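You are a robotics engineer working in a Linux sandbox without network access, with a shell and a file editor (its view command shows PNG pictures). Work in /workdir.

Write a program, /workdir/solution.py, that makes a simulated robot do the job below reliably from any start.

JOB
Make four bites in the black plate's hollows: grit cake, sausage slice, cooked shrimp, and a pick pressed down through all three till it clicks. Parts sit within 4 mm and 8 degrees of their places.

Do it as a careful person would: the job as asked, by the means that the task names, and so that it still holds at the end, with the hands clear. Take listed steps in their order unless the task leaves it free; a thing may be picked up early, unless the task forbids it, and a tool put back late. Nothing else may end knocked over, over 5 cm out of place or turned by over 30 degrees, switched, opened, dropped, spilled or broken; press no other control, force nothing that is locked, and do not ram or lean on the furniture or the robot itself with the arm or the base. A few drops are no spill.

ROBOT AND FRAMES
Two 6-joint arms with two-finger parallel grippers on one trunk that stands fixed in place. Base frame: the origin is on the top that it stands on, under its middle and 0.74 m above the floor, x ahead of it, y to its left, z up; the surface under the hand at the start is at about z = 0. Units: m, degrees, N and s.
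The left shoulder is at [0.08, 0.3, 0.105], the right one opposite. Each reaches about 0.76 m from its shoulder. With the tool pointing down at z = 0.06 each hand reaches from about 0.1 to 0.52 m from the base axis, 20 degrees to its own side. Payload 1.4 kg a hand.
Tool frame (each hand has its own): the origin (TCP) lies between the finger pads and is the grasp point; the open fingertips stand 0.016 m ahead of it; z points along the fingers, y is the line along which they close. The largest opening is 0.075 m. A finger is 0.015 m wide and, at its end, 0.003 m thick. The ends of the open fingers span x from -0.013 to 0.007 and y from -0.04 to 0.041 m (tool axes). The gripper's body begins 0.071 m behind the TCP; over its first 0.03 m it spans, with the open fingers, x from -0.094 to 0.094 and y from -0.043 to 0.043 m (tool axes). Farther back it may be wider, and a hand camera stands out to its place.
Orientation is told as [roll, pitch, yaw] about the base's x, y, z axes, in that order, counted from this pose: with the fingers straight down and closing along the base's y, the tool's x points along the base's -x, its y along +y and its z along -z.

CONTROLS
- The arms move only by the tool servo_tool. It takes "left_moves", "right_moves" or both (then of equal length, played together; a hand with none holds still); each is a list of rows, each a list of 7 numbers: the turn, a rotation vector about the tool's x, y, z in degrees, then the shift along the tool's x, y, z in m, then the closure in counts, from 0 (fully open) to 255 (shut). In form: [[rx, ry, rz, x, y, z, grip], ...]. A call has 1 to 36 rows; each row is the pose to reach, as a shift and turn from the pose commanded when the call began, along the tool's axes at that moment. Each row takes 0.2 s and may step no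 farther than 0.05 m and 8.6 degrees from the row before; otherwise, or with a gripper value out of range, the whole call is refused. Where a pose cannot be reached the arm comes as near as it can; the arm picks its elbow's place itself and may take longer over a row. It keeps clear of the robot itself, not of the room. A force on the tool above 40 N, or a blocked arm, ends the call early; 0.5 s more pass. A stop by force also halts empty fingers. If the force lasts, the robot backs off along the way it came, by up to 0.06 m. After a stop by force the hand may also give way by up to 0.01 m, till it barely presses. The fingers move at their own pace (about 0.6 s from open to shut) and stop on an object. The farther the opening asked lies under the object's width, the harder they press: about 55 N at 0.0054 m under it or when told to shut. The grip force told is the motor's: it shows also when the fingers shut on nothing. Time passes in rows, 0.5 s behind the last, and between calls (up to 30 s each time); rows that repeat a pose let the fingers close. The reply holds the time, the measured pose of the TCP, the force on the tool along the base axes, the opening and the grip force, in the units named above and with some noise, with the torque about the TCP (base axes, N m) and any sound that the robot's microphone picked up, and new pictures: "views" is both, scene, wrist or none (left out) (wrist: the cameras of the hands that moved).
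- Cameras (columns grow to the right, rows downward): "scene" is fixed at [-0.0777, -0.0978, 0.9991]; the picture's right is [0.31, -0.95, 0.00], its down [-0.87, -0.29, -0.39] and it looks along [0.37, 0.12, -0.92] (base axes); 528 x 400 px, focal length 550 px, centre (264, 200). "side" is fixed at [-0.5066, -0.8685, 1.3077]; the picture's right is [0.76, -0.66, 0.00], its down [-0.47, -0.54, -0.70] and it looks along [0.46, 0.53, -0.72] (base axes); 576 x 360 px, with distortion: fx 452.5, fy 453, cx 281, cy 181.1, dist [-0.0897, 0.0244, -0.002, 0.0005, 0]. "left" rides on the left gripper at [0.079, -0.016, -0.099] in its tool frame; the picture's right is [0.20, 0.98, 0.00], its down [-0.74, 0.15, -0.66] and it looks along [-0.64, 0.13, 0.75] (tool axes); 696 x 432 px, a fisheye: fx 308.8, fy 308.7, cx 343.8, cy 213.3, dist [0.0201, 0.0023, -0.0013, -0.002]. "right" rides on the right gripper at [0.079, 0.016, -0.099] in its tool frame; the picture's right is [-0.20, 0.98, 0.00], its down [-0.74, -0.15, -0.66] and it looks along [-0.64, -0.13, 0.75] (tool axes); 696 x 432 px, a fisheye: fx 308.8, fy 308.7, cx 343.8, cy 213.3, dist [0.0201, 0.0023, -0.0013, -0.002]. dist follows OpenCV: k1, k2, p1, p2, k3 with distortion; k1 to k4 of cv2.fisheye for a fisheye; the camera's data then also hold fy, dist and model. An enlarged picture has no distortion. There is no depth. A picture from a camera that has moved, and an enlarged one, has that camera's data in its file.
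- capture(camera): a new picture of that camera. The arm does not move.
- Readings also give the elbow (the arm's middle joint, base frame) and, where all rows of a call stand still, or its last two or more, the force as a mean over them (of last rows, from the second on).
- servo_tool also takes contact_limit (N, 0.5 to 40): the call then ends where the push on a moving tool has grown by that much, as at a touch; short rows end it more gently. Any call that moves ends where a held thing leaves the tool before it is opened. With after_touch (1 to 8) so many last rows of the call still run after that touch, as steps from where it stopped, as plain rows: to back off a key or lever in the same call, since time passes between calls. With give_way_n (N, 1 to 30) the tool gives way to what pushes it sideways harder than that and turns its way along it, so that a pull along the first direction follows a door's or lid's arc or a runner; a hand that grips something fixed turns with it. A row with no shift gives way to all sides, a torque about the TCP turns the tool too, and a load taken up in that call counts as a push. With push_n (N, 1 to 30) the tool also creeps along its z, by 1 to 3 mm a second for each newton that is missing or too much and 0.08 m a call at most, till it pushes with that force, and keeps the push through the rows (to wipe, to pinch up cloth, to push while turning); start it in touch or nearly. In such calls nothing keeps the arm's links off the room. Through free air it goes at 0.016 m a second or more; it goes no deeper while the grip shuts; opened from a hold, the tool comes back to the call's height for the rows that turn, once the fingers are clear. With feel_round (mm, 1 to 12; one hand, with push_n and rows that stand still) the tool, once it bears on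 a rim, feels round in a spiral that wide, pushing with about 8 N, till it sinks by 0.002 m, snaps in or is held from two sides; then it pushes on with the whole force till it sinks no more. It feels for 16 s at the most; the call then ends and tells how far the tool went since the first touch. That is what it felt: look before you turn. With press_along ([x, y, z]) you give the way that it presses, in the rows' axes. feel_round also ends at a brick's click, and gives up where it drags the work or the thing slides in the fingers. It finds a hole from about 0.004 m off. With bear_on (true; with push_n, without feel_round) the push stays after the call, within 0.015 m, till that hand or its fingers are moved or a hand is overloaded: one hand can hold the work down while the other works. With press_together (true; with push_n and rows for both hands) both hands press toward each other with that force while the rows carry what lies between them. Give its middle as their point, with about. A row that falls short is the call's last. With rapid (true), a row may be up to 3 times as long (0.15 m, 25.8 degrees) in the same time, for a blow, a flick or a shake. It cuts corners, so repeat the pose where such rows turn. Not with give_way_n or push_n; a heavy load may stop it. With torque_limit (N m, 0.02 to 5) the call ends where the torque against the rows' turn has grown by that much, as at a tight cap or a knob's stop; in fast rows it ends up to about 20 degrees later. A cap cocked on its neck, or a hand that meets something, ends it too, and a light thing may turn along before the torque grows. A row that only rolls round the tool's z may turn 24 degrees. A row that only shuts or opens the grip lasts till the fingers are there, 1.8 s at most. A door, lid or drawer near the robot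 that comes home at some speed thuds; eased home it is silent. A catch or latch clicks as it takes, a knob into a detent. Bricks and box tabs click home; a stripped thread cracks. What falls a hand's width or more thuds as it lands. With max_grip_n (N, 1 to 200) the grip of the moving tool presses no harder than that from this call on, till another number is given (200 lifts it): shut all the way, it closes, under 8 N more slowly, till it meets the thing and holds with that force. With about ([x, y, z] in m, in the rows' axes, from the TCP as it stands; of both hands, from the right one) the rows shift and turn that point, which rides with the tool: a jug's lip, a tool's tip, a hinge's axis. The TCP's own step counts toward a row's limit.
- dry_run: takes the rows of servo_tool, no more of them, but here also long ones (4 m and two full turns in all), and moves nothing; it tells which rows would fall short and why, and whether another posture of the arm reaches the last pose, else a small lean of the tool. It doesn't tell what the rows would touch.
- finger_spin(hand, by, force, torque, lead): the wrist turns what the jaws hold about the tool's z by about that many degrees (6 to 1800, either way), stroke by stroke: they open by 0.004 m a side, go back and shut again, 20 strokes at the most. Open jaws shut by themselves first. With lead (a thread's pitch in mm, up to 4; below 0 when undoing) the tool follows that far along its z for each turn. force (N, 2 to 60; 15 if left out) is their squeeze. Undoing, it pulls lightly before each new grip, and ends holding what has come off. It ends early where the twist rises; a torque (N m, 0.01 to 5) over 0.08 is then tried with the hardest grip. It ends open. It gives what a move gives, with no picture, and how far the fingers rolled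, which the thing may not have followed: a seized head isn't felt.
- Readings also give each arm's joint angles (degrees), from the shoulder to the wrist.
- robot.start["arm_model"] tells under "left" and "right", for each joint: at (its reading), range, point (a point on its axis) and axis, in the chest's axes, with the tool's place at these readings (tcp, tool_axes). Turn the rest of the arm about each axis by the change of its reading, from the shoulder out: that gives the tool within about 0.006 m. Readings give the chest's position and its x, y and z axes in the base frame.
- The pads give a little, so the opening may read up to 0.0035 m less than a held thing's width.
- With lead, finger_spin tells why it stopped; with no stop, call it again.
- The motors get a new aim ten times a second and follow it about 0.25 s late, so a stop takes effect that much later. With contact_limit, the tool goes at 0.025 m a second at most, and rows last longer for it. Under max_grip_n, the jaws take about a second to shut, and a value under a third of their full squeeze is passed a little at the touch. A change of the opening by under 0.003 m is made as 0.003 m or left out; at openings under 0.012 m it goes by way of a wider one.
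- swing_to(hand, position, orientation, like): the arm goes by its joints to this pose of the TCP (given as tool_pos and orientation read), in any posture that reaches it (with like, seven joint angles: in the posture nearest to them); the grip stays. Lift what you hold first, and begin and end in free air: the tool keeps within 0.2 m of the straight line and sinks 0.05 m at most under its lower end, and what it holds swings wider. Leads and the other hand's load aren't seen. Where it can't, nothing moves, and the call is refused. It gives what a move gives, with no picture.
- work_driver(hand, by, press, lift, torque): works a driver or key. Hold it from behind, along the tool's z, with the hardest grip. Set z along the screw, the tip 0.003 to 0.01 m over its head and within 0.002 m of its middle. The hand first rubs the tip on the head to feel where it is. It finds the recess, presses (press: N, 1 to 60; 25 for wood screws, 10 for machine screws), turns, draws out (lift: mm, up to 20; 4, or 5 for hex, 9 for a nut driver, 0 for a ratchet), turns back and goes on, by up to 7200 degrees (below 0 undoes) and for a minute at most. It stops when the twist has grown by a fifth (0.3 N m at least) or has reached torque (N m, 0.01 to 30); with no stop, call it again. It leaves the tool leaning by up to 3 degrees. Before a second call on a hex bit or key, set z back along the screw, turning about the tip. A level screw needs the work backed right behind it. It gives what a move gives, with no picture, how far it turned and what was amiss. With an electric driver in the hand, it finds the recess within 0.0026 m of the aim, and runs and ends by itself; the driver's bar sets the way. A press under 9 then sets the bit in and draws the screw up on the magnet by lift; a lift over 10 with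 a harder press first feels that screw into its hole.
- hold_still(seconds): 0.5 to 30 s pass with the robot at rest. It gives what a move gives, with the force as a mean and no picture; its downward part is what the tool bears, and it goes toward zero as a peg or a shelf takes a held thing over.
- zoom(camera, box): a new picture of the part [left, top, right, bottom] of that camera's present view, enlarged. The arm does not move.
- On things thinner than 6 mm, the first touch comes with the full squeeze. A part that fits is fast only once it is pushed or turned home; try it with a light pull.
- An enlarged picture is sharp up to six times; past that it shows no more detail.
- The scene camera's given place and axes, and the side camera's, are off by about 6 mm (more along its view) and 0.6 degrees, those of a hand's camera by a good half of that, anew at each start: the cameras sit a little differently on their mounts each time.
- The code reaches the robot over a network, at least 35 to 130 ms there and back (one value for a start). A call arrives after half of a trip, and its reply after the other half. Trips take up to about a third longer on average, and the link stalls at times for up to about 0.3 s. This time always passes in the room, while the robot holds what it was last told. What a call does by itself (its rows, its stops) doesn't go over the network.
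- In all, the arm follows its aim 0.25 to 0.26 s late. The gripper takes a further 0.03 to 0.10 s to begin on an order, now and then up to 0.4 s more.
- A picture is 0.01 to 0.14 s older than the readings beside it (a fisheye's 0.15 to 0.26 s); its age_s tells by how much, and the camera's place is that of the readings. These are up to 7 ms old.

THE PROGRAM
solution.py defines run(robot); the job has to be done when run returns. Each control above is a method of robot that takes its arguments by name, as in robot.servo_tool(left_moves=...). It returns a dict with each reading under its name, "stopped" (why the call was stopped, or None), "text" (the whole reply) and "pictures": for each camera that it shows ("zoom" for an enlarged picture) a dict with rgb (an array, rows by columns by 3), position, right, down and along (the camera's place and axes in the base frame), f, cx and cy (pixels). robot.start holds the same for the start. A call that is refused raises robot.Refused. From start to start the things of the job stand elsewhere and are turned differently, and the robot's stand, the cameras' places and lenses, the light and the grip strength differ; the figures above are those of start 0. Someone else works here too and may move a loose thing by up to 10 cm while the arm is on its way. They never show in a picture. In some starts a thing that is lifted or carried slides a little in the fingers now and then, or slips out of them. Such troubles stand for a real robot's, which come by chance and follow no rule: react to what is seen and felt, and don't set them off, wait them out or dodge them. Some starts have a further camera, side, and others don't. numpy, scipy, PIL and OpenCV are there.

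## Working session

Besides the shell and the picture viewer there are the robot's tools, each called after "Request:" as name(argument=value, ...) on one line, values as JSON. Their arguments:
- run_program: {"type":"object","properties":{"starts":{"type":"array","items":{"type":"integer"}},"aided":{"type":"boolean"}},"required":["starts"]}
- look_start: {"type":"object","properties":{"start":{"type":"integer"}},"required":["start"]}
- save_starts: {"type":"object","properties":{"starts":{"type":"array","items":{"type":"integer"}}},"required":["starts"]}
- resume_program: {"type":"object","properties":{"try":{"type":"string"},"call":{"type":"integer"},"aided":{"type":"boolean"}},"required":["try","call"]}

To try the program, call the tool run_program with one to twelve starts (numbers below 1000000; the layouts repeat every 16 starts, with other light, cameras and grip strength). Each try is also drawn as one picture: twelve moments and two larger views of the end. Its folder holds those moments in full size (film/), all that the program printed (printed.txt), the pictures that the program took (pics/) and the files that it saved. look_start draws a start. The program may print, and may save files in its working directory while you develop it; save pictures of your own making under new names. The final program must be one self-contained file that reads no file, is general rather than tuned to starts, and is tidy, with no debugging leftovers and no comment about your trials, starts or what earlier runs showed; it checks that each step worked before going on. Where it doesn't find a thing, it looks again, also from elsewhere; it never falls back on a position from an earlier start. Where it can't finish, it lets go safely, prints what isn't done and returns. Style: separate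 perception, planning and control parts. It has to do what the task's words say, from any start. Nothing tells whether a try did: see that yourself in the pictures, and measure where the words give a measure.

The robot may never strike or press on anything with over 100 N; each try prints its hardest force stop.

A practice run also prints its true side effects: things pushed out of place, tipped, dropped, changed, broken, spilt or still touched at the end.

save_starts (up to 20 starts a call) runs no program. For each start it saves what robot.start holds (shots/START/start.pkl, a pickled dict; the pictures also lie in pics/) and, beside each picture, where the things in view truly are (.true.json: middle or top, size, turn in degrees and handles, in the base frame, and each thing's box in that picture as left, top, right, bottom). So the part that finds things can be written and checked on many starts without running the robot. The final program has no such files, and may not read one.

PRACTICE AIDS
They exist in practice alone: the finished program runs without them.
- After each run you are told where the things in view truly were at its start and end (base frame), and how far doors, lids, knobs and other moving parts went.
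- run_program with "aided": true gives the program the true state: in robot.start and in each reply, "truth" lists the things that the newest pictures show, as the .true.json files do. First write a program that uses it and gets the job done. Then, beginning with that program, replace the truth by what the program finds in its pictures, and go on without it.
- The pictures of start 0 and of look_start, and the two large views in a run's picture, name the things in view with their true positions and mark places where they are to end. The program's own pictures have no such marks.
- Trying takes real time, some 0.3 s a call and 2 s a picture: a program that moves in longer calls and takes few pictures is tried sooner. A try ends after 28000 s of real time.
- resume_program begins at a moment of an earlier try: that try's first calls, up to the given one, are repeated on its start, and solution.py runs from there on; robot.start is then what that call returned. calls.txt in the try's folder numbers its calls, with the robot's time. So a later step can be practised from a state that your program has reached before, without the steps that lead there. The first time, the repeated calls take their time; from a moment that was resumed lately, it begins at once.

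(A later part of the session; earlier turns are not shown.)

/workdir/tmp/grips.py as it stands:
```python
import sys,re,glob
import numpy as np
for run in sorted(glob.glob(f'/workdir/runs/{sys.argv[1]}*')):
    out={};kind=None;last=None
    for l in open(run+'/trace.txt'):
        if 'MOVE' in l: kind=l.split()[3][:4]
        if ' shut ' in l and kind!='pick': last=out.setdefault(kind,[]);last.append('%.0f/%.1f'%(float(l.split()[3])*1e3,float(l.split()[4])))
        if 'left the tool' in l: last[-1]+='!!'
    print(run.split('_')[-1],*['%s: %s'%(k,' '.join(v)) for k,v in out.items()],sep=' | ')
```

```bash
cd /workdir && cat src/b2_find.py src/b3_fit.py src/b4_calibrate.py src/b5_measure.py; cat dev/log.py dev/trace.py
```

```text
def rounded_box(x, y, half_length, half_width, corner):
    """Distance from a rectangle with rounded corners, negative inside."""
    return upright_distance(abs(x) - half_length + corner, abs(y) - half_width + corner) - corner


def find_plate(top):
    """The best match for the plate and its score."""
    grey = ramp(-top.yellow, 0.06, 0.15) * ramp(-top.light, -0.25, 0.0)

    def outline(x, y):
        return rounded_box(x, y, *PLATE_SIZE[:2] / 2, PLATE_CORNER)

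    def between_hollows(x, y):
        return np.min([np.hypot(x - hollow[0], y) for hollow in HOLLOWS], axis=0) > HOLLOW_RADIUS

    yaws = np.arange(-180, 0, 3) * DEG
    scores = [top.response(grey * (1 + ramp(-top.light, 0.0, 0.3)) / 2, 0.19, lambda x, y: (outline(x, y) < 0) & between_hollows(x, y),
                           lambda x, y: abs(outline(x, y) - 0.008) < 0.008, yaw, 2) for yaw in yaws]
    pose, score = top.peaks(scores, -1, 0.1, yaws)[0]
    return shifted(pose, -top.height * UP), score


def find_card(top):
    """The middle of the recipe card's lower edge, with x towards the wall, and its score."""
    white = ramp(-top.yellow, 0.04, 0.11) * ramp(top.light, -0.35, -0.15)

    def inside(x, y):
        return (x > 0) & (x < 0.13) & (abs(y) < CARD_WIDTH / 2) & ((x < 0.03) | (abs(y) < 0.04))

    def outside(x, y):
        return (x > -0.012) & (x < 0.03) & (abs(y) < CARD_WIDTH / 2 + 0.04) & ~inside(x, y)

    yaws = np.arange(-30, 31, 3) * DEG
    return top.peaks([top.response(white, 0.27, inside, outside, yaw, 2) for yaw in yaws], -1, 0.1, yaws)[0]


def shrimp_cover(x, y, grow=0.0):
    """Whether points of a shrimp's own frame lie under it."""
    discs = [*SHRIMP_BALLS, [*SHRIMP_FAN.mean(0), 0.0065]]
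    return np.min([np.hypot(x - disc[0], y - disc[1]) - disc[3] for disc in discs], axis=0) < grow


def find_parts(view, table):
    """Everything that looks like a part, best first."""
    found = []

    def add(kind, top, foot, scores, least, yaws=(0.0,)):
        for pose, score in top.peaks(scores, least, 1.6 * kind.radius + 0.01, yaws):
            found.append(Part(kind, shifted(pose, (foot - top.height) * UP), score))

    for kind in (CAKE, SAUSAGE):
        top = TopView(view, kind.height, table)
        if kind is CAKE:
            looks = [ramp(top.yellow - top.red, 0.06, 0.18)]
        else:
            looks = [ramp(top.red, 0.12, 0.3), ramp(np.hypot(top.red, top.yellow), 0.06, 0.16) * (top.yellow < top.red + 0.02)]
        disc = np.max([top.disc_response(look, kind.radius * np.array([0.3, 0.9]), kind.radius * np.array([1.15, 1.5]))
                       for look in looks], axis=0)
        hole = top.disc_response(top.light, (0.006, 0.011), (0, 0.0025))
        hole = cv2.dilate(ramp(hole, 0.05, 0.3), np.ones((5, 5)))
        add(kind, top, 0.0, [disc * (0.3 + 0.7 * hole)], 0.4)

    top = TopView(view, TRAY_FLOOR + 0.009, table)
    orange = ramp(top.red, 0.05, 0.25) * ramp(top.light, -0.9, -0.5)
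    yaws = np.arange(0, 360, 12) * DEG
    add(SHRIMP, top, TRAY_FLOOR, [top.response(orange, 0.035, shrimp_cover, lambda x, y: ~shrimp_cover(x, y, 0.001) & shrimp_cover(x, y, 0.009), yaw)
                                  for yaw in yaws], 0.4, yaws)

    top = TopView(view, HOLDER_FLOOR + PICK_HEAD, table)
    head = top.disc_response(ramp(top.red, 0.45, 0.8), (0, 0.006), (0.013, 0.018))
    add(PICK, top, HOLDER_FLOOR, [head], 0.4)
    return sorted(found, key=lambda part: -part.score)


# A measured pose, how uncertain it is, and the share of the thing's edges that were met.
Fit = namedtuple("Fit", "pose covariance support")


def find_edges(view, pixels, normals, colours, reach):
    """How far out along each normal the thing's colour ends, and how plainly."""
    smooth = np.clip(reach / 8, 1.0, 2.0)
    offsets = np.arange(-reach - 2.5 * smooth, reach + 2.5 * smooth, 0.5)
    spots = pixels[:, None] + offsets[:, None] * normals[:, None]
    profiles = np.sum(sample(view.colours, spots) * colours[:, None], -1)
    steps = -gaussian_filter1d(profiles, 2 * smooth, order=1, truncate=2.5) * 6 * smooth
    best = np.argmax(np.nan_to_num(steps) * np.clip(1 - (offsets / (reach + 1)) ** 2 / 2, 0, 1) * (abs(offsets) <= reach), axis=1)
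    each = np.arange(len(best))
    sharp = np.linalg.norm(gaussian_filter1d(sample(view.rgb, spots), 1.6, axis=1, order=1, truncate=2.5), axis=-1)
    peak = np.argmax(np.nan_to_num(sharp) * (abs(offsets - offsets[best, None]) <= 1.5), axis=1).clip(1, len(offsets) - 2)
    before, top, after = (sharp[each, peak + index] for index in (-1, 0, 1))
    between = np.clip(0.25 * (after - before) / np.maximum(2 * top - before - after, 1e-6), -0.25, 0.25)
    return offsets[peak] + between, np.nan_to_num(steps[each, best] + 0 * between)


def search(view, shape, pose, reach, turns=(0.0,)):
    """The pose, shifted within its level plane and turned, at which the shape's edges match best; and the match."""
    step = max(reach / 16, 0.001)
    marks = np.arange(-reach, reach + step / 2, step)
    shifts = np.array([(x, y, 0) for x in marks for y in marks if np.hypot(x, y) <= reach + step / 2])
    gap = max(0.7 * step * view.scale(origin(pose)), 2.0)
    best = -np.inf, pose
    for angle in turns:
        turned = nudged(pose, np.r_[0, 0, 0, angle * UP])
        points, normals, colours = (values[::2] for values in shape.edges(view, turned))
        pixels = view.project(apply(turned, points) + shifts[:, None])
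        steps = np.sum((sample(view.colours, pixels - gap * normals) - sample(view.colours, pixels + gap * normals)) * colours, -1)
        matches = np.nansum(np.tanh(1.5 * steps), axis=1) / (np.isfinite(steps).sum(1) + 0.25 * len(points))
        if matches.max() > best[0]:
            best = matches.max(), shifted(turned, shifts[matches.argmax()])
    return best[1], best[0]


def refine(view, shape, pose, doubt, reaches=(10, 6, 4, 3, 3), expected=None):
    """Fits the shape's edges to the picture's; doubt is the covariance of the expected pose."""
    expected, known = pose if expected is None else expected, np.linalg.inv(doubt)
    for reach in reaches:
        points, normals, colours = shape.edges(view, pose)
        pixels = view.project(apply(pose, points))
        offsets, strengths = find_edges(view, pixels, normals, colours, reach)
        met = strengths > 0.25
        moved = view.project(apply(nudged(pose, 1e-5 * np.eye(6)), points))
        motion = np.sum((moved - pixels) * normals, -1).T[met] / 1e-5
        noise, step = max(reach / 4, 1.0), np.zeros(6)
        for scale in (4, 2, 1, 1, 1):
            trust = 1 / (1 + ((offsets[met] - motion @ step) / (scale * noise)) ** 2) / (2 * noise) ** 2
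            information = motion.T @ (motion * trust[:, None]) + known
            step = np.linalg.solve(information, motion.T @ (trust * offsets[met]) + known @ difference(expected, pose))
        pose = nudged(pose, step)
    in_view = np.isfinite(sample(view.colours, pixels[:, None] + [[-5], [5]] * normals[:, None])).all((1, 2))
    support = np.sum(in_view[met] & (abs(offsets[met] - motion @ step) < 2.5)) / (in_view.sum() + min(0.1 * len(points), 12))
    return Fit(pose, np.linalg.inv(information), support)


def best_fit(fits):
    return max(fits, key=lambda fit: fit.support)


def spread(sideways, upright, tilt_by, turn_by):
    """A pose's covariance, from lengths and degrees."""
    return np.diag([sideways, sideways, upright, tilt_by * DEG, tilt_by * DEG, turn_by * DEG]) ** 2


# What is usual for an arm's errors and how far they stray: joint offsets, its foot's shift and tilt, its camera's turn.
USUAL_ERRORS = np.r_[np.array([0, 0.1, 0.4, 0, 0, 0]) * DEG, 0, 0, -0.001, 0, -DEG, 0, np.zeros(3)]
ERROR_SPREAD = np.r_[np.array([0.4, 0.35, 0.35, 2.5, 1.5, 3]) * DEG, 0.012, 0.003, 0.002, 0.15 * DEG, 0.35 * DEG, 1e-4,
                     np.full(3, 0.3 * DEG)]

Snapshot = namedtuple("Snapshot", "picture angles opening")


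def hand_view(snapshot, kinematics, mount):
    """A hand camera's picture from where it truly was taken, less the fingers."""
    tool = kinematics.tool(snapshot.angles)
    return View(snapshot.picture, tool @ mount, on_hand=True).without(fingers(snapshot.opening).solid(tool), 4)


def find_mount(snapshots, mount):
    """The camera's pose in the tool's frame, from the open fingers as they stand out in all the pictures."""
    brightest = np.percentile([snapshot.picture["rgb"] for snapshot in snapshots], 85, axis=0)
    view, shape = View({**snapshots[0].picture, "rgb": brightest}, mount, on_hand=True), fingers(snapshots[0].opening)
    starts = [search(view, shape, frame(depth * mount[:3, 2]), 0.012)[0] for depth in np.linspace(-0.018, 0.018, 7)]
    fit = best_fit(refine(view, shape, start, spread(0.006, 0.006, 0.3, 0.3), (20, 12, 8, 6, 4, 3, 3), np.eye(4)) for start in starts)
    return inverse(fit.pose) @ mount, fit.support


def calibrate(snapshots, kinematics, mount, plate, leeway):
    """Sets the arm's errors so that all its views agree on the plate, which lies within leeway of the given pose.

    Returns the camera's mount, the plate's pose and each view's misfit.
    """
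    angles = np.array([snapshot.angles for snapshot in snapshots])
    usual, spreads = np.r_[USUAL_ERRORS, 0, 0, 0], np.r_[ERROR_SPREAD, leeway, leeway, leeway / 0.2]

    def model(errors):
        kinematics.set_errors(errors[:6], errors[6:12])
        return nudged(np.eye(4), np.r_[0, 0, 0, errors[12:15]]) @ mount, nudged(plate, np.r_[errors[15:17], 0, 0, 0, errors[17]])

    def misfits(errors):
        camera, pose = model(errors)
        return np.einsum("nij,nj->ni", weights, difference(kinematics.tool(angles) @ camera @ sightings, pose))

    errors = usual
    for slack in (6, 2, 1):
        camera, pose = model(errors)
        views = [hand_view(snapshot, kinematics, camera) for snapshot in snapshots]
        if slack > 2:
            fits = [refine(view, PLATE_OUTLINE, search(view, PLATE_OUTLINE, pose, 0.05, np.arange(-6, 7, 3) * DEG)[0],
                           spread(0.02, 0.02, 3, 3), (40, 30, 20, 12, 8), pose) for view in views]
        else:
            fits = [refine(view, PLATE_SHAPE, pose, spread(0.004, 0.004, 1, 1), (8 * slack, 8, 5, 3, 3)) for view in views]
        sightings = np.array([inverse(view.pose) @ fit.pose for view, fit in zip(views, fits)])
        scatter = slack ** 2 * spread(0.0004, 0.0004, 0.12, 0.1)
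        weights = np.array([np.linalg.cholesky(np.linalg.inv(fit.covariance + scatter)).T for fit in fits])
        errors = least_squares(lambda errors: np.r_[misfits(errors).ravel(), (errors - usual) / spreads], errors,
                               x_scale=spreads, loss="soft_l1", f_scale=2).x
    misfit = np.linalg.norm(misfits(errors), axis=1)
    return *model(errors), np.where([fit.support > 0.5 for fit in fits], misfit, np.inf)


SURE, VERY_SURE = 0.5, 0.75  # the share of its edges that must be met for a thing that is expected, and for a new one


def trial_turns(kind):
    return np.arange(-24, 25, 8) * DEG if kind is SHRIMP else (0.0,)


def measure_part(view, part, reach, height_doubt=0.001):
    """A part that stands within reach of where it is expected. Its score is the share of its edges that were met."""
    shape = SHRIMP_ON_SLICE if part.kind is SHRIMP and origin(part.pose)[2] > 0.03 else SHAPES[part.kind]
    pose = search(view, shape, part.pose, reach, trial_turns(part.kind))[0]
    fit = refine(view, shape, pose, spread(0.01, height_doubt, 0.1, 20 if part.kind is SHRIMP else 0.01))
    return Part(part.kind, level(origin(fit.pose), heading(fit.pose)), fit.support)


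def measure_held(view, part, tool, opening):
    """A part in the fingers, which may have slid and turned between the pads."""
    shape, across, upward = HELD_SHAPES[part.kind], tool[:3, 1], part.pose[:3, 2]
    if part.kind is SHRIMP:
        shape = shape.squashed(across @ part.pose[:3, :3], np.clip(opening / SHRIMP_WIDTH, 0.8, 1))
    axes = np.column_stack([np.cross(across, upward), across, upward])
    lever = apply(tool, PAD_POINT) - origin(part.pose)
    turns = np.array({SHRIMP: (0.5, 1, 6), PICK: (1.5, 4, 0.01)}.get(part.kind, (0.01,) * 3)) * DEG
    freedom = np.block([[axes, np.cross(lever, axes.T).T], [0 * axes, axes]]) * [0.0007, 0.0007, 0.002, *turns]
    if part.kind is PICK:
        starts, reaches = shifted(part.pose, np.outer([0, -0.004, -0.008], upward)), (24, 16, 10, 6, 4, 3, 3)
    else:
        starts, reaches = [search(view, shape, part.pose, 0.01, trial_turns(part.kind))[0]], (10, 6, 4, 3, 3)
    fit = best_fit(refine(view, shape, start, freedom @ freedom.T, reaches, part.pose) for start in starts)
    return Part(part.kind, fit.pose, fit.support)


def measure_plate(view, plate):
    """The plate in a hand's view, near where it is expected."""
    pose = search(view, PLATE_SHAPE, plate, 0.012)[0]
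    return refine(view, PLATE_SHAPE, pose, spread(0.004, 0.0015, 0.1, 1))


def solids(parts):
    return [piece for part in parts for piece in HELD_SHAPES[part.kind].solid(part.pose)]


def is_among(part, others):
    return any(apart(part.pose, other.pose) < 0.02 for other in others)


# ---- dev
import pickle, time, os, traceback
np.set_printoptions(suppress=True, linewidth=200, precision=3)
LOG = []
class Spy:
    def __init__(s, robot):
        s.r = robot; s.start = robot.start; s.Refused = robot.Refused; s.clock = 0; s.truth = robot.start.get('truth'); s.n = 0; s.last = robot.start
    def __getattr__(s, name):
        f = getattr(s.r, name)
        def call(**k):
            r = f(**k); s.n += 1; s.clock = r.get('clock', s.clock); s.last = r
            if r.get('truth'): s.truth = r['truth']
            x = [x for x in r['text'].split('\n') if not x.startswith(('left_', 'right_', 'chest', 'clock', 'taken')) and 'joints allow' not in x and 'times;' not in x and 'stops so far' not in x and not x.startswith('stopped in')]
            if (x or r['stopped']) and name != 'dry_run': print('  !!', s.n, s.clock, name, x, r['stopped'])
            return r
        return call
def save(): pickle.dump(LOG, open('log.pkl', 'wb'))


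# ---- dev trace
_KN={'grit cake':CAKE,'sausage slice':SAUSAGE,'cooked shrimp':SHRIMP,'bamboo pick':PICK}
_U=np.array([1e3,1e3,1e3,1/DEG,1/DEG,1/DEG]);_G={}
def _f(x,n=1): return '['+' '.join('%.*f'%(n,v) for v in np.ravel(x))+']'
def P(*a):
    open('trace.txt','a').write('%d %.0f '%(_G['r'].n,_G['r'].clock)+' '.join(map(str,a))+'\n')
def _keep(tag,view,**k):
    LOG.append(dict(tag=tag,n=_G['r'].n,pose=view.pose,hidden=np.packbits(view.hidden),truth=_G['r'].truth,**k))
def _wrapf(name,after):
    f=globals()[name]
    def g(*a,**k):
        r=f(*a,**k);after(r,*a,**k);return r
    globals()[name]=g
def _wrapm(cls,name,after=None,before=None):
    f=getattr(cls,name)
    def g(*a,**k):
        if before: before(*a,**k)
        r=f(*a,**k)
        if after: after(r,*a,**k)
        return r
    setattr(cls,name,g)
def _true(kind,pose):
    """truth of the nearest such part relative to the true plate, in my plate frame; and mine"""
    T=_G['r'].truth;W=_G['job'].world
    if not T or W.plate is None: return ''
    for t in T:
        if 'plate' in t['name']: _G['plate']=level([*t['centre'][:2],0],(t['yaw']%180-180)*DEG)
    C=[t for t in T if _KN.get(t['name']) is kind]
    if not C or 'plate' not in _G: return ''
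    mine=inverse(W.plate)@pose;loc=[apply(inverse(_G['plate']),[*t['centre'][:2],t['foot_top_z'][0]]) for t in C];i=np.argmin([np.linalg.norm(l-origin(mine)) for l in loc])
    return 'vs true %s tilt %s'%(_f((origin(mine)-loc[i])*1e3),C[i].get('tilt'))+(' yaw %.0f'%(wrap(heading(mine)-C[i]['yaw']*DEG+heading(_G['plate']))/DEG) if kind is SHRIMP else '')
def _mp(r,view,part,reach,*a,**k):
    if reach==0.008 and r.score<0.6: return
    P('  measure',part.kind.name[:4],_f(origin(r.pose),3),'d',_f((difference(r.pose,part.pose)*_U)[[0,1,2,5]]),'sup %.2f'%r.score,'cand %.2f'%part.score,_true(r.kind,r.pose));_keep('part',view,kind=part.kind.name,prior=part.pose,reach=reach,result=r.pose,score=r.score)
def _mh(r,view,part,tool,opening):
    P('  held',part.kind.name[:4],'d(tool)',_f(difference(inverse(tool)@r.pose,inverse(tool)@part.pose)*_U),'sup %.2f'%r.score,'tilt %.1f'%(tilt(r.pose)/DEG),'grip %.1f'%max(a.squeeze for a in _G['job'].arms),_true(r.kind,r.pose));_keep('held',view,kind=part.kind.name,prior=part.pose,tool=tool,opening=opening,result=r.pose,score=r.score)
def _ml(r,view,plate):
    P('  plate d',_f(difference(r.pose,plate)*_U),'sup %.2f'%r.support);_keep('plate',view,prior=plate,result=r.pose)
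_wrapf('measure_part',_mp);_wrapf('measure_held',_mh);_wrapf('measure_plate',_ml)
_wrapf('calibrate',lambda r,s,K,m,p,l:P('calib',_f(r[2]),'plate d',_f(difference(r[1],p)*_U),'off',_f(K.offsets/DEG)))
_wrapm(Arm,'settle',lambda r,a,*b,**k:P('  settle',_f(r*_U),'calls',_G['r'].n-_G['n0']),lambda *a,**k:_G.update(n0=_G['r'].n))
def _fo(r,a,*b,**k):
    if _G.get('settling'): _G['hist'].append((_f((a.aim-a.angles)/DEG,2),_f((b[0][-1]-a.angles)/DEG,2),_f(a.way,0),_f(_G['r'].last[a.name+'_ft_force'])))
_wrapm(Arm,'follow',_fo)
def _se(r,a,*b,**k):
    _G['settling']=False
    if len(_G['hist'])>6:
        P('     angles',_f(a.angles/DEG,0))
        for h in _G['hist']: P('     aim-read %s goal-read %s way %s F %s'%h)
_wrapm(Arm,'settle',_se,lambda *a,**k:_G.update(settling=True,hist=[]))
_wrapm(Arm,'first_barred',lambda r,a,q:r is None or P('  BARRED',a.name,r,'of',len(q),_f(q[r]/DEG,0),'%.3f'%a.opening))
_wrapm(Arm,'snapshot',lambda r,a:a.calibrated or LOG.append(dict(tag='cal',n=_G['r'].n,arm=a.name,angles=r.angles,opening=r.opening,mount=a.mount,plate=_G['job'].world.plate)))
_wrapm(Arm,'shut',lambda r,a,f:P('  shut %.4f %.1f N'%(a.opening,a.squeeze)))
_wrapm(Arm,'press',lambda r,a,t,f:P('  press',r,_f(difference(a.tool,t)*_U),'calls',_G['r'].n-_G['n0']),lambda a,t,f:(_G.update(n0=_G['r'].n),P('  before press',_f(difference(a.tool,t)*_U))))
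_wrapm(Job,'choose',lambda m,*a:P('MOVE',m.part.kind.name,m.arm.name,_f(origin(m.part.pose),3),'->',m.hollow if m.spot is None else _f(origin(m.spot),3),'cost %.1f lean %.0f'%(m.cost,np.arccos(-m.grip[2,2])/DEG)))
def _sv(r,j):
    W=j.world;P('survey plate',_f(origin(W.plate),3),'%.1f'%(heading(W.plate)/DEG),'card',_f(origin(W.card),3),[sum(p.kind is k for p in W.loose) for k in KINDS],'spots',len(W.spots))
    cv2.imwrite('clutter%d.png'%_G['r'].n,np.uint8(np.clip(128+W.clutter*2000,0,255)).T[::-1,::-1])
_wrapm(Job,'survey',_sv)
def _acc(r,w,part,h):
    p=inverse(w.site(h))@part.pose
    P('PLACED' if r else 'LEFT LOOSE',part.kind.name,h,_f(origin(p)*1e3),'%.1f'%((heading(p)-SHRIMP_TURN)/DEG) if part.kind is SHRIMP else '')
_wrapm(World,'accept',_acc)
def _gc(j):
    if j.move: P('  get clear holding',j.move.part.kind.name,'opening %.4f'%j.move.arm.opening,'tool',_f(origin(j.move.arm.tool),3))
_wrapm(Job,'get_clear',None,_gc)
def _tr(r,j):
    for t in _G['r'].truth or []:
        if t['name'] in _KN and (t.get('tilt') or 0)>3: P('  TILTED',t['name'],_f(t['centre'],3),'foot/top',_f(t['foot_top_z'],3),'tilt',t.get('tilt'))
    P('  bites',[len(b) for b in j.world.bites],'strays',[(p.kind.name,_f(origin(p.pose),3)) for p in j.world.strays()])
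_wrapm(Job,'survey',_tr)
_wrapm(Job,'__init__',lambda r,j,robot:(_G.update(job=j),LOG.append(dict(tag='start',n=0,start={k:v for k,v in robot.start.items() if k!='pictures'}))))
_si=Setback.__init__
def _sb(s,m): _si(s,m);P(type(s).__name__.upper(),m.replace('\n',' ')[:200])
Setback.__init__=_sb
_run=run
def run(robot):
    _G['r']=r=Spy(robot);t0=time.time()
    try: _run(r)
    except Exception: traceback.print_exc();P(traceback.format_exc())
    finally: save();print('calls',r.n,'clock',r.clock,'real %.0f cpu %.0f'%(time.time()-t0,time.process_time()))
MOST_SETBACKS=8
```

```bash
cd /workdir && tail -75 solution.py; ls runs | tail -12; cat runs/040*/*/printed.txt 2>/dev/null | head -70 || ls runs/040*
```

```text
import numpy as np
def run(robot):
    s=robot.start;arm=min(('left','right'),key=lambda a:s[a+'_tool_pos'][2])
    o=s[arm+'_opening'];print('start',arm,o,s[arm+'_grasp_force'])
    C=lambda o:int(round((0.075-o)/0.075*255))
    def go(cs,**k):
        r=robot.servo_tool(**{arm+'_moves':[[0,0,0,0,0,0,C(c)] for c in cs]},**k)
        go.o=r[arm+'_opening'];go.p=np.array(r[arm+'_tool_pos'])
        return '%.1f/%.1f%s'%(go.o*1e3,r[arm+'_grasp_force'],'!' if r['stopped'] else '')
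    pinch=0.0435 if o>0.043 else 0.038
    for lim in (5,7,200):
        for cs in ([0],[0],[0.0105,0.007,0.0035,0],[0.0105,0.007,0.0035,0]):
            go([pinch+0.02]*2);p=go.p
            print(lim,len(cs),go(pinch+np.array(cs),max_grip_n=lim),*[go([pinch]) for _ in range(4)],np.round((go.p-p)*1e3,1))
    print(go([pinch+0.02]*2),go([pinch+0.012]),go([pinch+0.012]));robot.zoom(camera=arm,box=[194,4,494,304])
032_start6
032_start7
032_start8
032_start9
033_start5
034_start5
035_start5
036_start5
037_start5
038_start5
039_start14
040_start14
```

```bash
cd /workdir && python tmp/grips.py 032 | tail -60; cat dev/show.py; cat dev/lib.py; ls tmp dev
```

```text
start10 | grit: 47/2.8 47/3.0 45/3.6 46/3.7 | saus: 38/4.3 | shri: 40/1.8!! 35/5.7!! 39/2.6 37/3.9 38/4.1 39/3.0 39/3.2
start11 | grit: 44/3.9 47/2.5 47/2.3 45/3.6 | saus: 40/5.5 40/4.7 39/4.6 | shri: 38/3.5 38/3.8
start13 | grit: 46/2.6 47/2.6 45/3.7 44/3.7 | saus: 39/6.6 38/5.7 39/3.4 40/2.4 40/4.5 39/4.8 | shri: 39/3.0 39/3.6 37/5.7 35/6.4 36/2.5 39/2.7 39/2.9
start14 | grit: 44/3.5 45/3.2 47/2.7 45/3.7 | saus: 40/3.1 40/4.9 41/3.0 39/2.4 | shri: 39/4.9 39/4.5 39/3.2 39/2.3
start15 | grit: 47/2.8 43/5.5 45/3.2 46/4.3 | saus: 40/2.8 39/5.6 0/8.8 39/1.9 40/2.7 41/1.6 38/5.5 | shri: 40/2.4 39/2.0 39/1.8 39/4.5
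start2 | grit: 45/4.6 45/5.1 44/5.3 44/5.0 | saus: 40/3.0 40/2.9 40/1.5 40/3.1 38/6.0 | shri: 39/3.7 40/2.0 39/4.0 39/2.0
start3 | grit: 45/3.8 47/2.9 46/2.3
start5 | grit: 45/3.8 45/3.5 45/3.1 41/2.4 44/3.2 44/2.0!! 44/3.6 47/2.1!! 45/3.0
start6 | grit: 47/2.4 46/3.4 46/2.8 45/4.1 | saus: 40/3.9 39/5.9 40/5.5 39/4.0 | shri: 40/1.9 38/4.5 38/3.5 38/4.4 40/1.5
start7 | grit: 44/5.8 47/2.6 47/2.9 44/5.3 | saus: 38/5.4 38/3.5 39/4.8 40/4.1 | shri: 39/3.8 39/4.0 39/3.2 40/1.8 39/3.5
start8 | grit: 45/4.6 46/4.1 44/5.5 45/3.8 | saus: 40/5.3 41/1.9 39/3.3 40/2.2 | shri: 39/3.3 39/2.6 39/3.8 39/2.1 38/3.6
start9 | grit: 47/3.1 48/2.9 47/2.8 47/3.4 | saus: 40/4.2 38/3.5 40/2.5 40/3.9 | shri: 39/2.4 40/2.5 40/2.3 39/3.1 39/4.2 39/4.1
import sys; sys.path.insert(0,"/workdir/dev")
from lib import *
KN={k.name:k for k in KINDS}
def pic_at(run,n):
    fs=sorted(glob.glob(f'{run}/pics/*_zoom.png'),key=lambda f:int(os.path.basename(f).split('_')[0]))
    k=sum(1 for c in open(run+'/calls.txt').read().split('\n') if c.endswith('zoom') and int(c.split()[0])<=n)
    return u.load(fs[k-1])
def view_of(run,l):
    p=pic_at(run,l['n']);v=View(p,l['pose']);v.hidden=np.unpackbits(l['hidden'])[:v.hidden.size].reshape(v.hidden.shape);v.colours=np.where(v.hidden[...,None],np.nan,v.colours);return v
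def shape_of(l): return PLATE_SHAPE if l['tag']=='plate' else (HELD_SHAPES if l['tag']=='held' else SHAPES)[KN[l['kind']]]
def draw(v,shape,poses,size=460,crop=True,Z=2):
    im=np.uint8(np.clip(v.rgb*np.where(v.hidden[...,None],0.6,1.15),0,255));im=cv2.resize(im,None,fx=Z,fy=Z,interpolation=cv2.INTER_CUBIC);A=[]
    for pose,c in zip(poses,[(0,90,255),(0,255,0),(255,0,255)]):
        px=(v.project(apply(pose,shape.edges(v,pose)[0]))+0.5)*Z;A.append(px)
        for q in px: cv2.circle(im,np.int32(q).tolist(),2,c,-1)
    if crop:
        A=np.vstack(A);m=(A.min(0)+A.max(0))/2;h=np.ptp(A,axis=0).max()*0.65+10
        im=cv2.warpAffine(im,np.array([[1,0,h-m[0]],[0,1,h-m[1]]]),(int(2*h),int(2*h)))
    return cv2.resize(im,(size,size),interpolation=cv2.INTER_AREA)
if __name__=='__main__':
    run=glob.glob(f'/workdir/runs/{sys.argv[1]}*')[0];L=pickle.load(open(run+'/log.pkl','rb'));ims=[]
    for n in map(int,sys.argv[2:]):
        for l in L:
            if l['n']==n and 'result' in l:
                im=draw(view_of(run,l),shape_of(l),[l['prior'],l['result']],crop=l['tag']!='plate');cv2.putText(im,'%d %s'%(n,l['tag']),(5,20),0,0.6,(255,255,255),2);ims.append(im)
    wr('/workdir/tmp/a.png',tile(ims,3))
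import sys,os; sys.path.insert(0,'/workdir/dev')
import u,pickle,json,glob,time
from u import wr,tile,shot,truth
for f in ['a_geometry','a2_things','b1_view','b0_shapes']+sorted(os.path.basename(f)[:-3] for p in('b[2-9]*','c*','d*') for f in glob.glob(f'/workdir/src/{p}.py')):
    exec(compile(open(f'/workdir/src/{f}.py').read(),f,'exec'))
def kind_of(t): return {'grit cake':CAKE,'sausage slice':SAUSAGE,'cooked shrimp':SHRIMP,'bamboo pick':PICK}.get(t['name'])
def plate_of(T):
    pl=[t for t in T if 'plate' in t['name']][0];return level([*pl['centre'][:2],0],(pl['yaw']%180-180)*DEG)
dev:
build.sh
ed.py
exp2.py
exp3.py
exp_head.py
kin.py
lib.py
log.py
show.py
trace.py
u.py

tmp:
a.png
b.png
cal1.py
cal2.py
cal2_017_start0.pkl
cal2_017_start1.pkl
cal2_017_start7.pkl
cal2_018_start12.pkl
cal2_018_start15.pkl
cal2_018_start2.pkl
cal2_018_start4.pkl
cal3.py
cal4.py
cal5.py
cal_017_start0.pkl
cal_017_start0.png
cal_017_start1.pkl
cal_017_start1.png
cal_017_start7.pkl
cal_017_start7.png
cal_018_start12.pkl
cal_018_start12.png
cal_018_start15.pkl
cal_018_start15.png
cal_018_start2.pkl
cal_018_start2.png
cal_018_start4.pkl
cal_018_start4.png
calibs.pkl
card.py
card0.pkl
card1.pkl
card10.pkl
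card11.pkl
card12.pkl
card13.pkl
card14.pkl
card15.pkl
card2.pkl
card3.pkl
card4.pkl
card5.pkl
card6.pkl
card7.pkl
card8.pkl
card9.pkl
d2_job_old.py
dr.py
dry.py
dry2.py
edit1.py
edit2.py
fing.pkl
fing.py
fing2.py
fing3.py
fing4.py
fit1.pkl
fit1.py
fit2.py
grid.py
grips.py
gripx.py
held1.py
jac.py
m0.png
m1.png
m2.png
m3.png
mont.py
mounts.py
o1.txt
o2.txt
ov.py
pk1.py
pk2.py
pk3.py
plan.py
plan2.py
plan3.py
plan4.py
plan5.py
recal.py
rel1.py
run.py
sh1.py
sh2.py
shr.pkl
slide_exp.py
slides.py
sq.py
squash.py
src_ctx4
src_ctx5
src_ctx7a
st.py
t.py
t2.py
tail.py
takes.py
views.pkl
views.py
```

```bash
cd /workdir && for r in 033 034 035 036 037 038 039 040; do echo == $r; cat runs/${r}_*/printed.txt | cut -c1-220 | head -24; done
```

```text
== 033
start 0.0452 2.7
224.1 [0.191 0.363 0.062] open 0.0452 grip 3.5 None None
225.3 [0.134 0.372 0.066] open 0.0452 grip 2.6 None None
226.1 [0.134 0.372 0.066] open 0.0452 grip 2.4 None None
227.4 [0.184 0.363 0.062] open 0.0452 grip 3.0 None None
228.6 [0.245 0.36  0.065] open 0.0452 grip 3.6 None None
229.9 [0.196 0.368 0.065] open 0.0452 grip 3.3 None None
231.1 [0.137 0.37  0.067] open 0.0452 grip 3.8 None None
232.4 [0.186 0.363 0.065] open 0.0449 grip 2.5 None None
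233.6 [0.244 0.363 0.064] open 0.0449 grip 2.7 None None
234.8 [0.197 0.368 0.064] open 0.0449 grip 2.4 None None
236.1 [0.135 0.371 0.068] open 0.0449 grip 2.9 None None
237.3 [0.186 0.363 0.064] open 0.0449 grip 2.5 None None
238.6 [0.245 0.362 0.064] open 0.0449 grip 2.3 None None
239.8 [0.196 0.367 0.067] open 0.0449 grip 3.0 None None
241.1 [0.135 0.372 0.067] open 0.0449 grip 2.5 None None
== 034
start 0.0452 2.7
224.1 open 0.0452 grip 3.5 below 13.9 tilt 0 None None
246.8 open 0.0449 grip 2.4 below 14.3 tilt 10 None None
249.8 open 0.0452 grip 3.2 below 15.1 tilt 2 None None
255.6 open 0.0449 grip 2.9 below 14.8 tilt 15 None None
258.6 open 0.0452 grip 3.1 below 16.7 tilt 8 None None
264.4 open 0.0449 grip 2.7 below 15.0 tilt 18 None None
267.4 open 0.0452 grip 2.8 below 17.3 tilt 13 None None
272.9 open 0.0449 grip 2.1 below 15.7 tilt 20 None None
275.5 open 0.0452 grip 2.7 below 18.0 tilt 17 None None
280.3 open 0.0441 grip 3.5 below 19.0 tilt 20 None None
end 280.3
== 035
start 0.0452 2.7
3.0 0 3.0 44.1/3.3 44.1/2.9 | 44.1/3.5 44.1/3.8 44.1/3.8 44.1/3.3 44.1/3.7
3.0 0.001 3.0 44.5/2.9 44.5/3.0 | 44.5/3.2 44.5/3.1 44.5/3.4 44.5/2.9 44.5/3.1
3.0 0.002 3.0 44.5/3.0 44.1/3.1 | 44.1/3.5 44.1/3.6 44.1/3.2 44.1/3.5 44.1/3.1
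3.0 0.003 3.0 44.1/3.8 44.1/4.0 | 44.1/3.8 44.1/3.4 44.1/3.4 44.1/3.7 44.1/3.5
3.0 0 200 44.9/3.0 44.9/3.0 | 44.9/3.1 44.9/2.7 44.9/2.8 44.9/3.1 44.9/2.6
3.0 0.001 200 44.1/3.5 44.1/2.9 | 44.1/3.8 44.1/3.7 44.1/3.8 44.1/4.0 44.1/3.4
2.0 0 2.0 44.5/2.4 44.5/3.7 | 44.5/3.3 44.5/3.8 44.5/3.7 44.5/3.1 44.5/3.1
2.0 0.001 2.0 48.0/1.7 48.0/1.9 | 47.6/1.7 48.0/2.3 48.0/1.6 47.6/1.6 48.0/2.3
2.0 0.002 2.0 46.0/1.9 46.0/1.2 | 46.0/2.2 46.0/1.5 46.0/2.0 46.0/2.6 46.0/2.8
2.0 0.003 2.0 50.3/1.5 49.9/1.2 | 50.3/1.9 50.3/1.9 50.3/1.5 50.3/2.0 50.3/2.4
2.0 0 200 47.6/2.1 47.6/2.4 | 47.6/2.5 47.6/1.9 47.6/1.1 47.6/1.9 47.6/1.9
2.0 0.001 200 49.9/2.2 49.9/1.3 | 49.5/2.1! 49.1/1.4 49.1/1.2 49.1/1.3 49.1/1.8
== 036
start 0.0452 3.2 [0.9, -15.5, 51.8]
346.0 [0.3102 0.1125 0.0365] open 0.0452 grip 4.0 [0.316, 0.113, 0.017] tilt 0 None None
346.9 [0.3097 0.1112 0.0399] open 0.0452 grip 3.5 [0.315, 0.112, 0.02] tilt 0 None None
348.0 [0.31   0.1115 0.0483] open 0.0452 grip 3.9 [0.315, 0.112, 0.028] tilt 0 None None
349.0 [0.3097 0.1104 0.054 ] open 0.0452 grip 3.3 [0.315, 0.112, 0.034] tilt 0 None None
349.9 [0.3106 0.1122 0.0655] open 0.0452 grip 3.5 [0.316, 0.113, 0.046] tilt 0 None None
350.9 [0.3107 0.111  0.0714] open 0.0452 grip 3.1 [0.316, 0.113, 0.052] tilt 0 None None
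351.9 [0.3108 0.1117 0.0782] open 0.0452 grip 3.4 [0.316, 0.113, 0.059] tilt 0 None None
352.9 [0.3105 0.1107 0.0866] open 0.0452 grip 3.0 [0.316, 0.113, 0.068] tilt 0 None None
353.9 [0.3104 0.1108 0.0931] open 0.0452 grip 2.8 [0.316, 0.113, 0.074] tilt 0 None None
354.9 [0.3104 0.1109 0.0932] open 0.0452 grip 3.3 [0.316, 0.113, 0.074] tilt 0 None None
== 037
start left 0.0452 2.7
45.6/2.3 45.6/2.9 |3 45.6/2.5 45.6/3.1 |4 41.7/6.5 41.7/5.9 |5 41.7/6.3 41.7/6.3
44.9/2.6 45.2/2.7 |3 45.2/2.7 45.2/2.5 |4 45.2/2.4 45.2/2.3 |5 41.3/9.4 41.0/7.2
44.9/2.5 44.9/2.6 |3 44.9/2.5 44.9/3.0 |4 44.9/2.6 44.9/2.5 |5 42.1/16.3 40.6/7.6
47.2/1.8 47.2/1.1 |3 42.9/4.5 42.9/3.9 |4 42.9/4.3 42.9/4.2 |5 42.9/4.7 42.9/3.6
44.1/3.0 44.1/2.4 |3 44.1/2.9 44.1/3.4 |4 44.1/3.2 44.1/3.1 |5 44.1/3.5 44.1/2.9
46.4/0.9 46.4/1.4 |3 42.1/5.0 42.1/4.7 |4 42.1/5.2 42.1/5.1 |5 42.1/5.3 42.1/4.4
pos 45.2/2.7 45.2/1.9 | 44.9/3.6! 44.9/2.3 44.9/2.4 [-0.2 -0.4  0.2]
pos 47.2/1.4 47.2/1.4 | 44.5/3.4! 44.5/2.7 44.5/3.3 [-0.1 -0.1  0.2]
pos 45.6/1.6 45.6/1.6 | 44.5/3.8! 44.5/3.4! 44.1/2.8 [ 0.  -0.1  0.1]
pos 45.2/2.7 45.2/2.5 | 44.5/3.4! 44.5/2.9 44.5/3.0 [ 0.  -0.1  0. ]
pos 43.3/4.1 43.3/3.6 | 43.3/3.8 43.3/4.1 43.3/3.7 [0. 0. 0.]
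== 038
start left 0.0452 2.7
5 1 44.9/4.7 44.5/2.9 44.5/3.4 44.5/4.0 44.5/3.0 [ 0.1 -0.2 -0.1]
5 1 44.9/5.1 43.3/1.5! 43.3/1.3 43.3/1.4 43.3/1.4 [-0.3 -0.7 -0.2]
5 4 42.9/1.4 42.9/1.3 42.9/1.9 42.9/1.4 42.9/1.6 [0.  0.  0.1]
5 4 42.9/3.7 42.5/1.7 42.5/1.8 42.5/1.9 42.5/1.2 [0.  0.1 0. ]
7 1 42.9/1.5! 42.9/1.7 42.9/2.0 42.9/1.1 42.9/1.0 [ 0.  -0.2  0. ]
7 1 42.9/1.6 42.9/1.1 42.9/1.2 42.9/0.9 42.9/1.5 [0.  0.1 0.1]
7 4 42.5/1.5 42.5/1.9 42.5/0.9 42.5/1.8 42.5/1.4 [-0.1 -0.1  0. ]
7 4 42.5/1.7 42.5/1.4 42.5/1.2 42.5/1.5 42.5/1.0 [0. 0. 0.]
200 1 41.7/5.2! 44.1/1.5 44.1/0.5 44.1/0.5 44.1/0.7 [ 0.  -0.1  0.2]
200 1 42.5/1.8! 42.1/0.8 42.1/1.5 42.1/2.0 42.1/1.5 [0. 0. 0.]
200 4 43.7/0.8! 43.7/1.3 43.7/0.7 43.7/0.8 43.7/0.4 [-0.1 -0.1  0. ]
200 4 43.7/0.9! 43.3/1.4 43.3/0.6 43.3/0.7 43.3/0.9 [0. 0. 0.]
63.6/0.0 55.4/0.1 55.4/0.1
== 039
start left 0.0396 2.9
5 1 38.5/15.4 37.4/10.0! 37.4/9.5 37.4/10.2 37.4/10.2 [ 0.1 -3.2  0.2]
5 1 38.5/14.9 37.4/10.1! 37.4/9.8 37.4/9.8 37.4/10.0 [ 0.1  0.1 -0.1]
5 4 39.1/4.2 39.1/3.8 39.1/4.5 39.1/3.8 39.1/4.1 [ 0.  -0.1  0. ]
5 4 37.3/10.4! 37.3/10.8 37.3/10.3 37.3/10.5 37.3/10.9 [0. 0. 0.]
7 1 38.2/7.5 38.2/7.0 38.2/7.2 38.2/6.8 38.2/7.3 [ 0.  -0.1  0. ]
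7 1 38.6/5.1 38.6/5.4 38.6/5.8 38.6/5.0 38.6/5.1 [ 0.  -0.2  0. ]
7 4 38.9/15.3 38.3/0.1! 38.3/0.1 38.3/0.1 38.3/0.0 [ 0.  -0.2  0. ]
7 4 39.4/0.1 39.4/0.1 39.4/0.1 39.4/0.1 39.4/0.1 [ 0.  -0.1  0. ]
200 1 38.3/0.0 38.3/0.0 38.3/0.1 38.3/0.1 38.3/0.1 [0. 0. 0.]
200 1 38.3/0.1 38.3/0.1 38.3/0.1 38.3/0.0 38.3/0.0 [0.1 0.  0. ]
200 4 37.6/0.1 37.6/0.2 37.6/0.1 37.6/0.0 37.6/0.1 [0. 0. 0.]
200 4 38.2/0.0 38.2/0.1 38.2/0.1 38.2/0.0 38.2/0.0 [0. 0. 0.]
58.2/0.1 50.2/0.0 50.2/0.0
== 040
start left 0.0386 4.5
5 1 38.0/6.7 38.0/7.0! 38.0/6.8 38.0/6.6 38.0/6.6 [1.1 2.4 0.3]
5 1 37.4/0.1! 37.4/0.0 37.4/0.1 37.4/0.1 37.4/0.1 [ 0.1 -0.4  0.1]
5 4 38.5/0.0 38.5/0.0 38.5/0.0 38.5/0.0 38.5/0.0 [0.  0.1 0. ]
5 4 36.5/0.1 36.5/0.0 36.5/0.0 36.5/0.1 36.5/0.1 [-0.1 -0.1  0. ]
7 1 39.5/0.2 39.5/0.1 39.5/0.2 39.5/0.0 39.5/0.1 [0.  0.1 0. ]
7 1 39.5/0.1 39.5/0.1 39.5/0.0 39.5/0.0 39.5/0.2 [0.  0.1 0. ]
7 4 38.5/0.0 38.5/0.1 38.5/0.1 38.5/0.1 38.5/0.0 [0. 0. 0.]
7 4 36.7/0.0 36.7/0.1 36.7/0.2 36.7/0.1 36.7/0.1 [0. 0. 0.]
200 1 37.7/0.0 37.7/0.1 37.7/0.1 37.7/0.0 37.7/0.0 [0. 0. 0.]
200 1 37.7/0.1 37.7/0.1 37.7/0.0 37.7/0.1 37.7/0.2 [0. 0. 0.]
200 4 37.7/0.1 37.7/0.1 37.7/0.0 37.7/0.1 37.7/0.3 [0. 0. 0.]
200 4 37.7/0.0 37.7/0.1 37.7/0.0 37.7/0.0 37.7/0.1 [0. 0. 0.]
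57.7/0.0 49.7/0.0 49.7/0.0
```

```bash
cd /workdir && ls runs/032_start13 | head -20; grep -nE "MOVE|PLACED|LOOSE|SETBACK|NOWAY|held|shut|measure shri" runs/032_start13/trace.txt | awk '$1+0>0' | sed -n '30,95p' | cut -c1-170; cat tmp/plan5.py
```

```text
calls.txt
clutter21.png
clutter513.png
clutter522.png
clutter531.png
clutter540.png
clutter549.png
clutter558.png
clutter567.png
film
film.png
log.pkl
pics
printed.txt
solution.py
trace.txt
95:197 300 MOVE sausage slice left [0.279 0.006 0.027] -> 0 cost 0.0 lean 7
100:206 312   shut 0.0378 5.7 N
101:208 314   held saus d(tool) [0.1 -0.1 0.3 -0.0 0.0 0.0] sup 0.85 tilt 0.2 grip 16.8 vs true [0.3 -0.3 0.4] tilt 0
102:211 316   held saus d(tool) [0.1 0.1 -0.2 0.0 -0.0 0.0] sup 0.81 tilt 0.2 grip 6.6 vs true [-0.1 0.4 -0.1] tilt 0
109:218 327 PLACED sausage slice 0 [-0.1 0.2 27.0] 
110:218 327 MOVE shrimp right [0.461 -0.137 0.004] -> 0 cost 1.6 lean 7
111:224 340   measure shri [0.462 -0.137 0.004] d [0.3 -0.1 0.2 -0.9] sup 0.84 cand 0.88 vs true [0.2 1.1 0.4] tilt 0 yaw -1
114:231 353   shut 0.0386 3.0 N
115:233 355   held shri d(tool) [0.1 -1.1 -0.1 -0.1 0.6 -0.9] sup 0.72 tilt 0.9 grip 3.1 vs true [0.6 0.6 0.8] tilt 1 yaw 0
116:236 362   held shri d(tool) [0.4 0.2 -0.5 -0.2 0.1 -0.5] sup 0.74 tilt 0.5 grip 3.0 vs true [-0.7 -1.5 1.3] tilt 1 yaw 0
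122:244 374   measure shri [0.279 -0.000 0.037] d [-0.3 0.1 0.1 -0.2] sup 0.73 cand 0.00 vs true [0.1 -0.5 0.1] tilt 0 yaw 1
123:244 374 PLACED shrimp 0 [-0.1 -0.3 37.1] -0.2
124:244 374 MOVE pick right [0.390 -0.387 0.005] -> 0 cost 0.0 lean 15
128:253 391   shut 0.0125 33.4 N
129:255 394   held pick d(tool) [2.9 0.8 -0.5 -0.8 2.7 0.2] sup 0.90 tilt 2.7 grip 33.4 vs true [-0.3 -0.4 0.7] tilt 3
130:258 397   held pick d(tool) [-0.1 -0.1 0.4 0.0 -0.0 -0.0] sup 0.90 tilt 0.2 grip 32.8 vs true [1.3 1.2 1.3] tilt 0
132:258 397   measure shri [0.280 -0.000 0.037] d [-0.5 0.1 0.1 -0.1] sup 0.83 cand 0.00 vs true [0.0 -1.0 0.2] tilt 0 yaw 1
137:266 410 PLACED pick 0 [-0.7 -0.3 11.0] 
138:269 414 MOVE sausage slice right [0.173 -0.070 0.000] -> 2 cost 0.0 lean 7
142:278 426   shut 0.0394 3.4 N
143:280 428   held saus d(tool) [0.1 0.0 -0.4 0.0 -0.0 -0.0] sup 0.85 tilt 0.0 grip 2.9 vs true [0.2 -0.7 -0.9] tilt 0
144:283 431   held saus d(tool) [-0.0 0.1 0.2 -0.0 0.0 0.0] sup 0.89 tilt 0.5 grip 3.2 vs true [-0.0 -1.2 0.4] tilt 1
151:290 441 PLACED sausage slice 2 [0.0 0.3 27.0] 
152:290 441 MOVE sausage slice right [0.233 -0.383 0.000] -> 3 cost 0.0 lean 7
156:299 455   shut 0.0398 2.4 N
157:301 457   held saus d(tool) [0.2 0.3 0.5 0.0 -0.0 -0.0] sup 0.89 tilt 0.2 grip 2.4 vs true [2.1 1.0 -1.9] tilt 0
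158:304 460   held saus d(tool) [0.0 0.1 -0.0 0.0 0.0 -0.0] sup 0.91 tilt 0.2 grip 2.2 vs true [0.7 0.3 -0.1] tilt 0
165:310 469 PLACED sausage slice 3 [-0.4 -0.9 26.9] 
166:310 469 MOVE sausage slice left [0.305 0.130 -0.000] -> 1 cost 0.1 lean 15
170:321 489   shut 0.0398 4.5 N
171:323 491   held saus d(tool) [-0.0 0.2 -0.1 -0.0 0.0 0.0] sup 0.85 tilt 0.3 grip 4.5 vs true [0.6 -1.8 -0.2] tilt 0
172:326 495   held saus d(tool) [-0.0 0.1 0.0 -0.0 0.0 0.0] sup 0.87 tilt 0.4 grip 4.8 vs true [0.5 -0.8 -0.2] tilt 0
179:334 508 PLACED sausage slice 1 [0.2 -0.8 27.0] 
180:334 508 MOVE shrimp left [0.443 0.097 0.004] -> 1 cost 0.6 lean 15
181:338 512   measure shri [0.444 0.095 0.005] d [0.4 -2.0 0.4 -0.2] sup 0.84 cand 0.91 vs true [0.8 1.2 0.5] tilt 0 yaw 0
184:344 523   shut 0.0386 3.6 N
185:346 525   held shri d(tool) [0.4 -0.5 -0.8 4.1 -0.1 14.8] sup 0.65 tilt 0.6 grip 3.8 vs true [0.1 -0.1 1.9] tilt 0 yaw -15
186:346 525 NOWAY the shrimp cannot be left as it is held
187:349 527   held shri d(tool) [-0.6 0.8 0.9 -3.9 0.6 -15.0] sup 0.61 tilt 1.3 grip 3.8 vs true [-0.0 0.9 0.5] tilt 1 yaw 0
190:356 538   measure shri [0.443 0.094 0.004] d [-0.8 -0.7 -0.4 0.1] sup 0.85 cand 0.00 vs true [1.4 0.4 0.2] tilt 0 yaw 0
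191:356 538 MOVE shrimp left [0.443 0.094 0.004] -> 1 cost 1.1 lean 10
192:360 547   measure shri [0.443 0.096 0.005] d [0.3 1.8 0.6 0.4] sup 0.82 cand 0.00 vs true [-0.3 0.9 0.8] tilt 0 yaw 0
195:365 555   shut 0.0367 5.7 N
196:367 557   held shri d(tool) [0.6 -0.5 -0.7 -0.3 0.3 1.4] sup 0.76 tilt 0.5 grip 5.8 vs true [-1.1 1.2 1.2] tilt 0 yaw -1
197:371 567   held shri d(tool) [0.7 -0.1 -0.7 -0.1 0.2 0.0] sup 0.74 tilt 0.4 grip 5.8 vs true [-1.0 -0.4 0.9] tilt 1 yaw -0
203:380 583   measure shri [0.285 -0.083 0.037] d [-0.1 -4.0 -0.0 0.4] sup 0.80 cand 0.00 vs true [-1.0 -0.8 -0.0] tilt 0 yaw 0
204:380 583 LEFT LOOSE shrimp 1 [4.0 -0.4 37.0] 0.4
205:380 583 MOVE shrimp right [0.285 -0.083 0.037] -> 1 cost 0.2 lean 15
207:387 599   measure shri [0.287 -0.082 0.037] d [0.4 -0.2 -0.1 -0.2] sup 0.82 cand 0.00 vs true [-0.8 -0.4 -0.1] tilt 0 yaw 0
210:392 608   shut 0.0347 6.4 N
211:394 610   held shri d(tool) [-0.1 0.2 0.1 0.4 0.6 1.1] sup 0.79 tilt 1.0 grip 6.9 vs true [-0.1 -0.8 -0.0] tilt 1 yaw -1
212:397 612   held shri d(tool) [0.1 -0.2 -0.1 0.1 0.2 -0.3] sup 0.72 tilt 0.8 grip 6.2 vs true [-0.4 -0.8 0.0] tilt 0 yaw -1
215:397 612 LEFT LOOSE sausage slice 1 [4.3 -0.9 26.9] 
216:397 612 NOWAY the sausage slice of bite 2 has moved
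217:400 614   held shri d(tool) [-0.0 -0.2 -0.0 0.1 0.0 -0.3] sup 0.73 tilt 0.6 grip 6.3 vs true [0.1 -0.3 0.5] tilt 1 yaw -0
221:406 622   measure shri [0.287 -0.082 0.037] d [0.4 0.3 -0.1 2.1] sup 0.53 cand 0.00 vs true [-0.7 0.2 0.0] tilt 0 yaw 2
222:406 622 MOVE shrimp left [0.287 -0.082 0.037] -> [0.151 0.030 0.000] cost 1.2 lean 15
224:412 637   measure shri [0.287 -0.083 0.036] d [0.1 -0.5 -0.1 1.1] sup 0.66 cand 0.00 vs true [-0.1 0.2 -0.1] tilt 0 yaw 3
227:421 654   shut 0.0359 2.5 N
228:423 656   held shri d(tool) [-0.4 0.3 -0.8 0.7 0.9 2.4] sup 0.76 tilt 0.8 grip 2.2 vs true [0.0 -0.4 0.6] tilt 0 yaw 1
229:426 659   held shri d(tool) [-0.1 0.0 -0.1 0.0 0.1 0.7] sup 0.65 tilt 0.4 grip 2.5 vs true [0.7 0.2 1.2] tilt 1 yaw 0
232:433 670   measure shri [0.153 0.028 -0.004] d [2.2 -1.7 -3.6 1.1] sup 0.66 cand 0.00 vs true [2.7 2.5 -2.9] tilt 0 yaw 1
233:433 670 MOVE sausage slice left [0.286 -0.082 0.026] -> 1 cost 0.4 lean 15
238:442 682   shut 0.0390 4.8 N
239:444 684   held saus d(tool) [0.1 0.1 0.1 -0.0 -0.0 0.0] sup 0.87 tilt 0.1 grip 4.8 vs true [-0.6 -0.4 -0.4] tilt 0
240:447 686   held saus d(tool) [0.0 0.1 0.1 -0.0 0.0 0.0] sup 0.89 tilt 0.5 grip 4.2 vs true [-0.9 -0.0 0.1] tilt 1
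import sys; sys.path.insert(0,"/workdir/tmp")
from plan2 import *
import lib
arms,W=world(4);a=arms[0];K=a.kinematics;p=[p for p in W.loose if p.kind is SAUSAGE and origin(p.pose)[0]>0.6][0]
W.loose.append(Part(PICK,level([0.454,-0.518,0.005])));W.stands.append(post(level([0.454,-0.518,0]),HOLDER_RADIUS,HOLDER_TOP))
sp=W.space(K,p)
lib.LEANS=LEANS=np.array([35,38,40,42,44,46,48,50,52])*DEG
lib.SPINS=SPINS=np.arange(0,360,float(sys.argv[1]))*DEG
tl=(p.pose@grips(p.kind));op=p.kind.width+PLAY_TO_TAKE
for i,l in enumerate(LEANS):
    Q=K.solve(tl[i]);Q2=K.solve(hover(tl[i],p.kind))
    r1,r2=sp.rate(Q,op)[0],sp.rate(Q2,op)[0];e1,e2=K.margin(Q)/DEG,K.margin(Q2)/DEG
    j=np.argmax(np.minimum(r1,r2))
    if r1[j]==-1: print(round(l/DEG),'none');continue
    ce,ra,wa,(sh,el)=sp.balls(Q[j][None],op,());d=(np.minimum(prism_distance(sp.prisms,ce),ce[...,2])-ra)[0];b=np.argmin(d/wa)
    print('lean',round(l/DEG),(Q[j]/DEG).round(),(Q2[j]/DEG).round(),'room %.2f %.2f ease %.0f %.0f'%(r1[j],r2[j],e1[j],e2[j]),'ball',b,(ce[0,b]).round(3),'%.4f %.2f'%(d[b],d[b]/wa[b]))
print(K.low/DEG,K.high/DEG)
```

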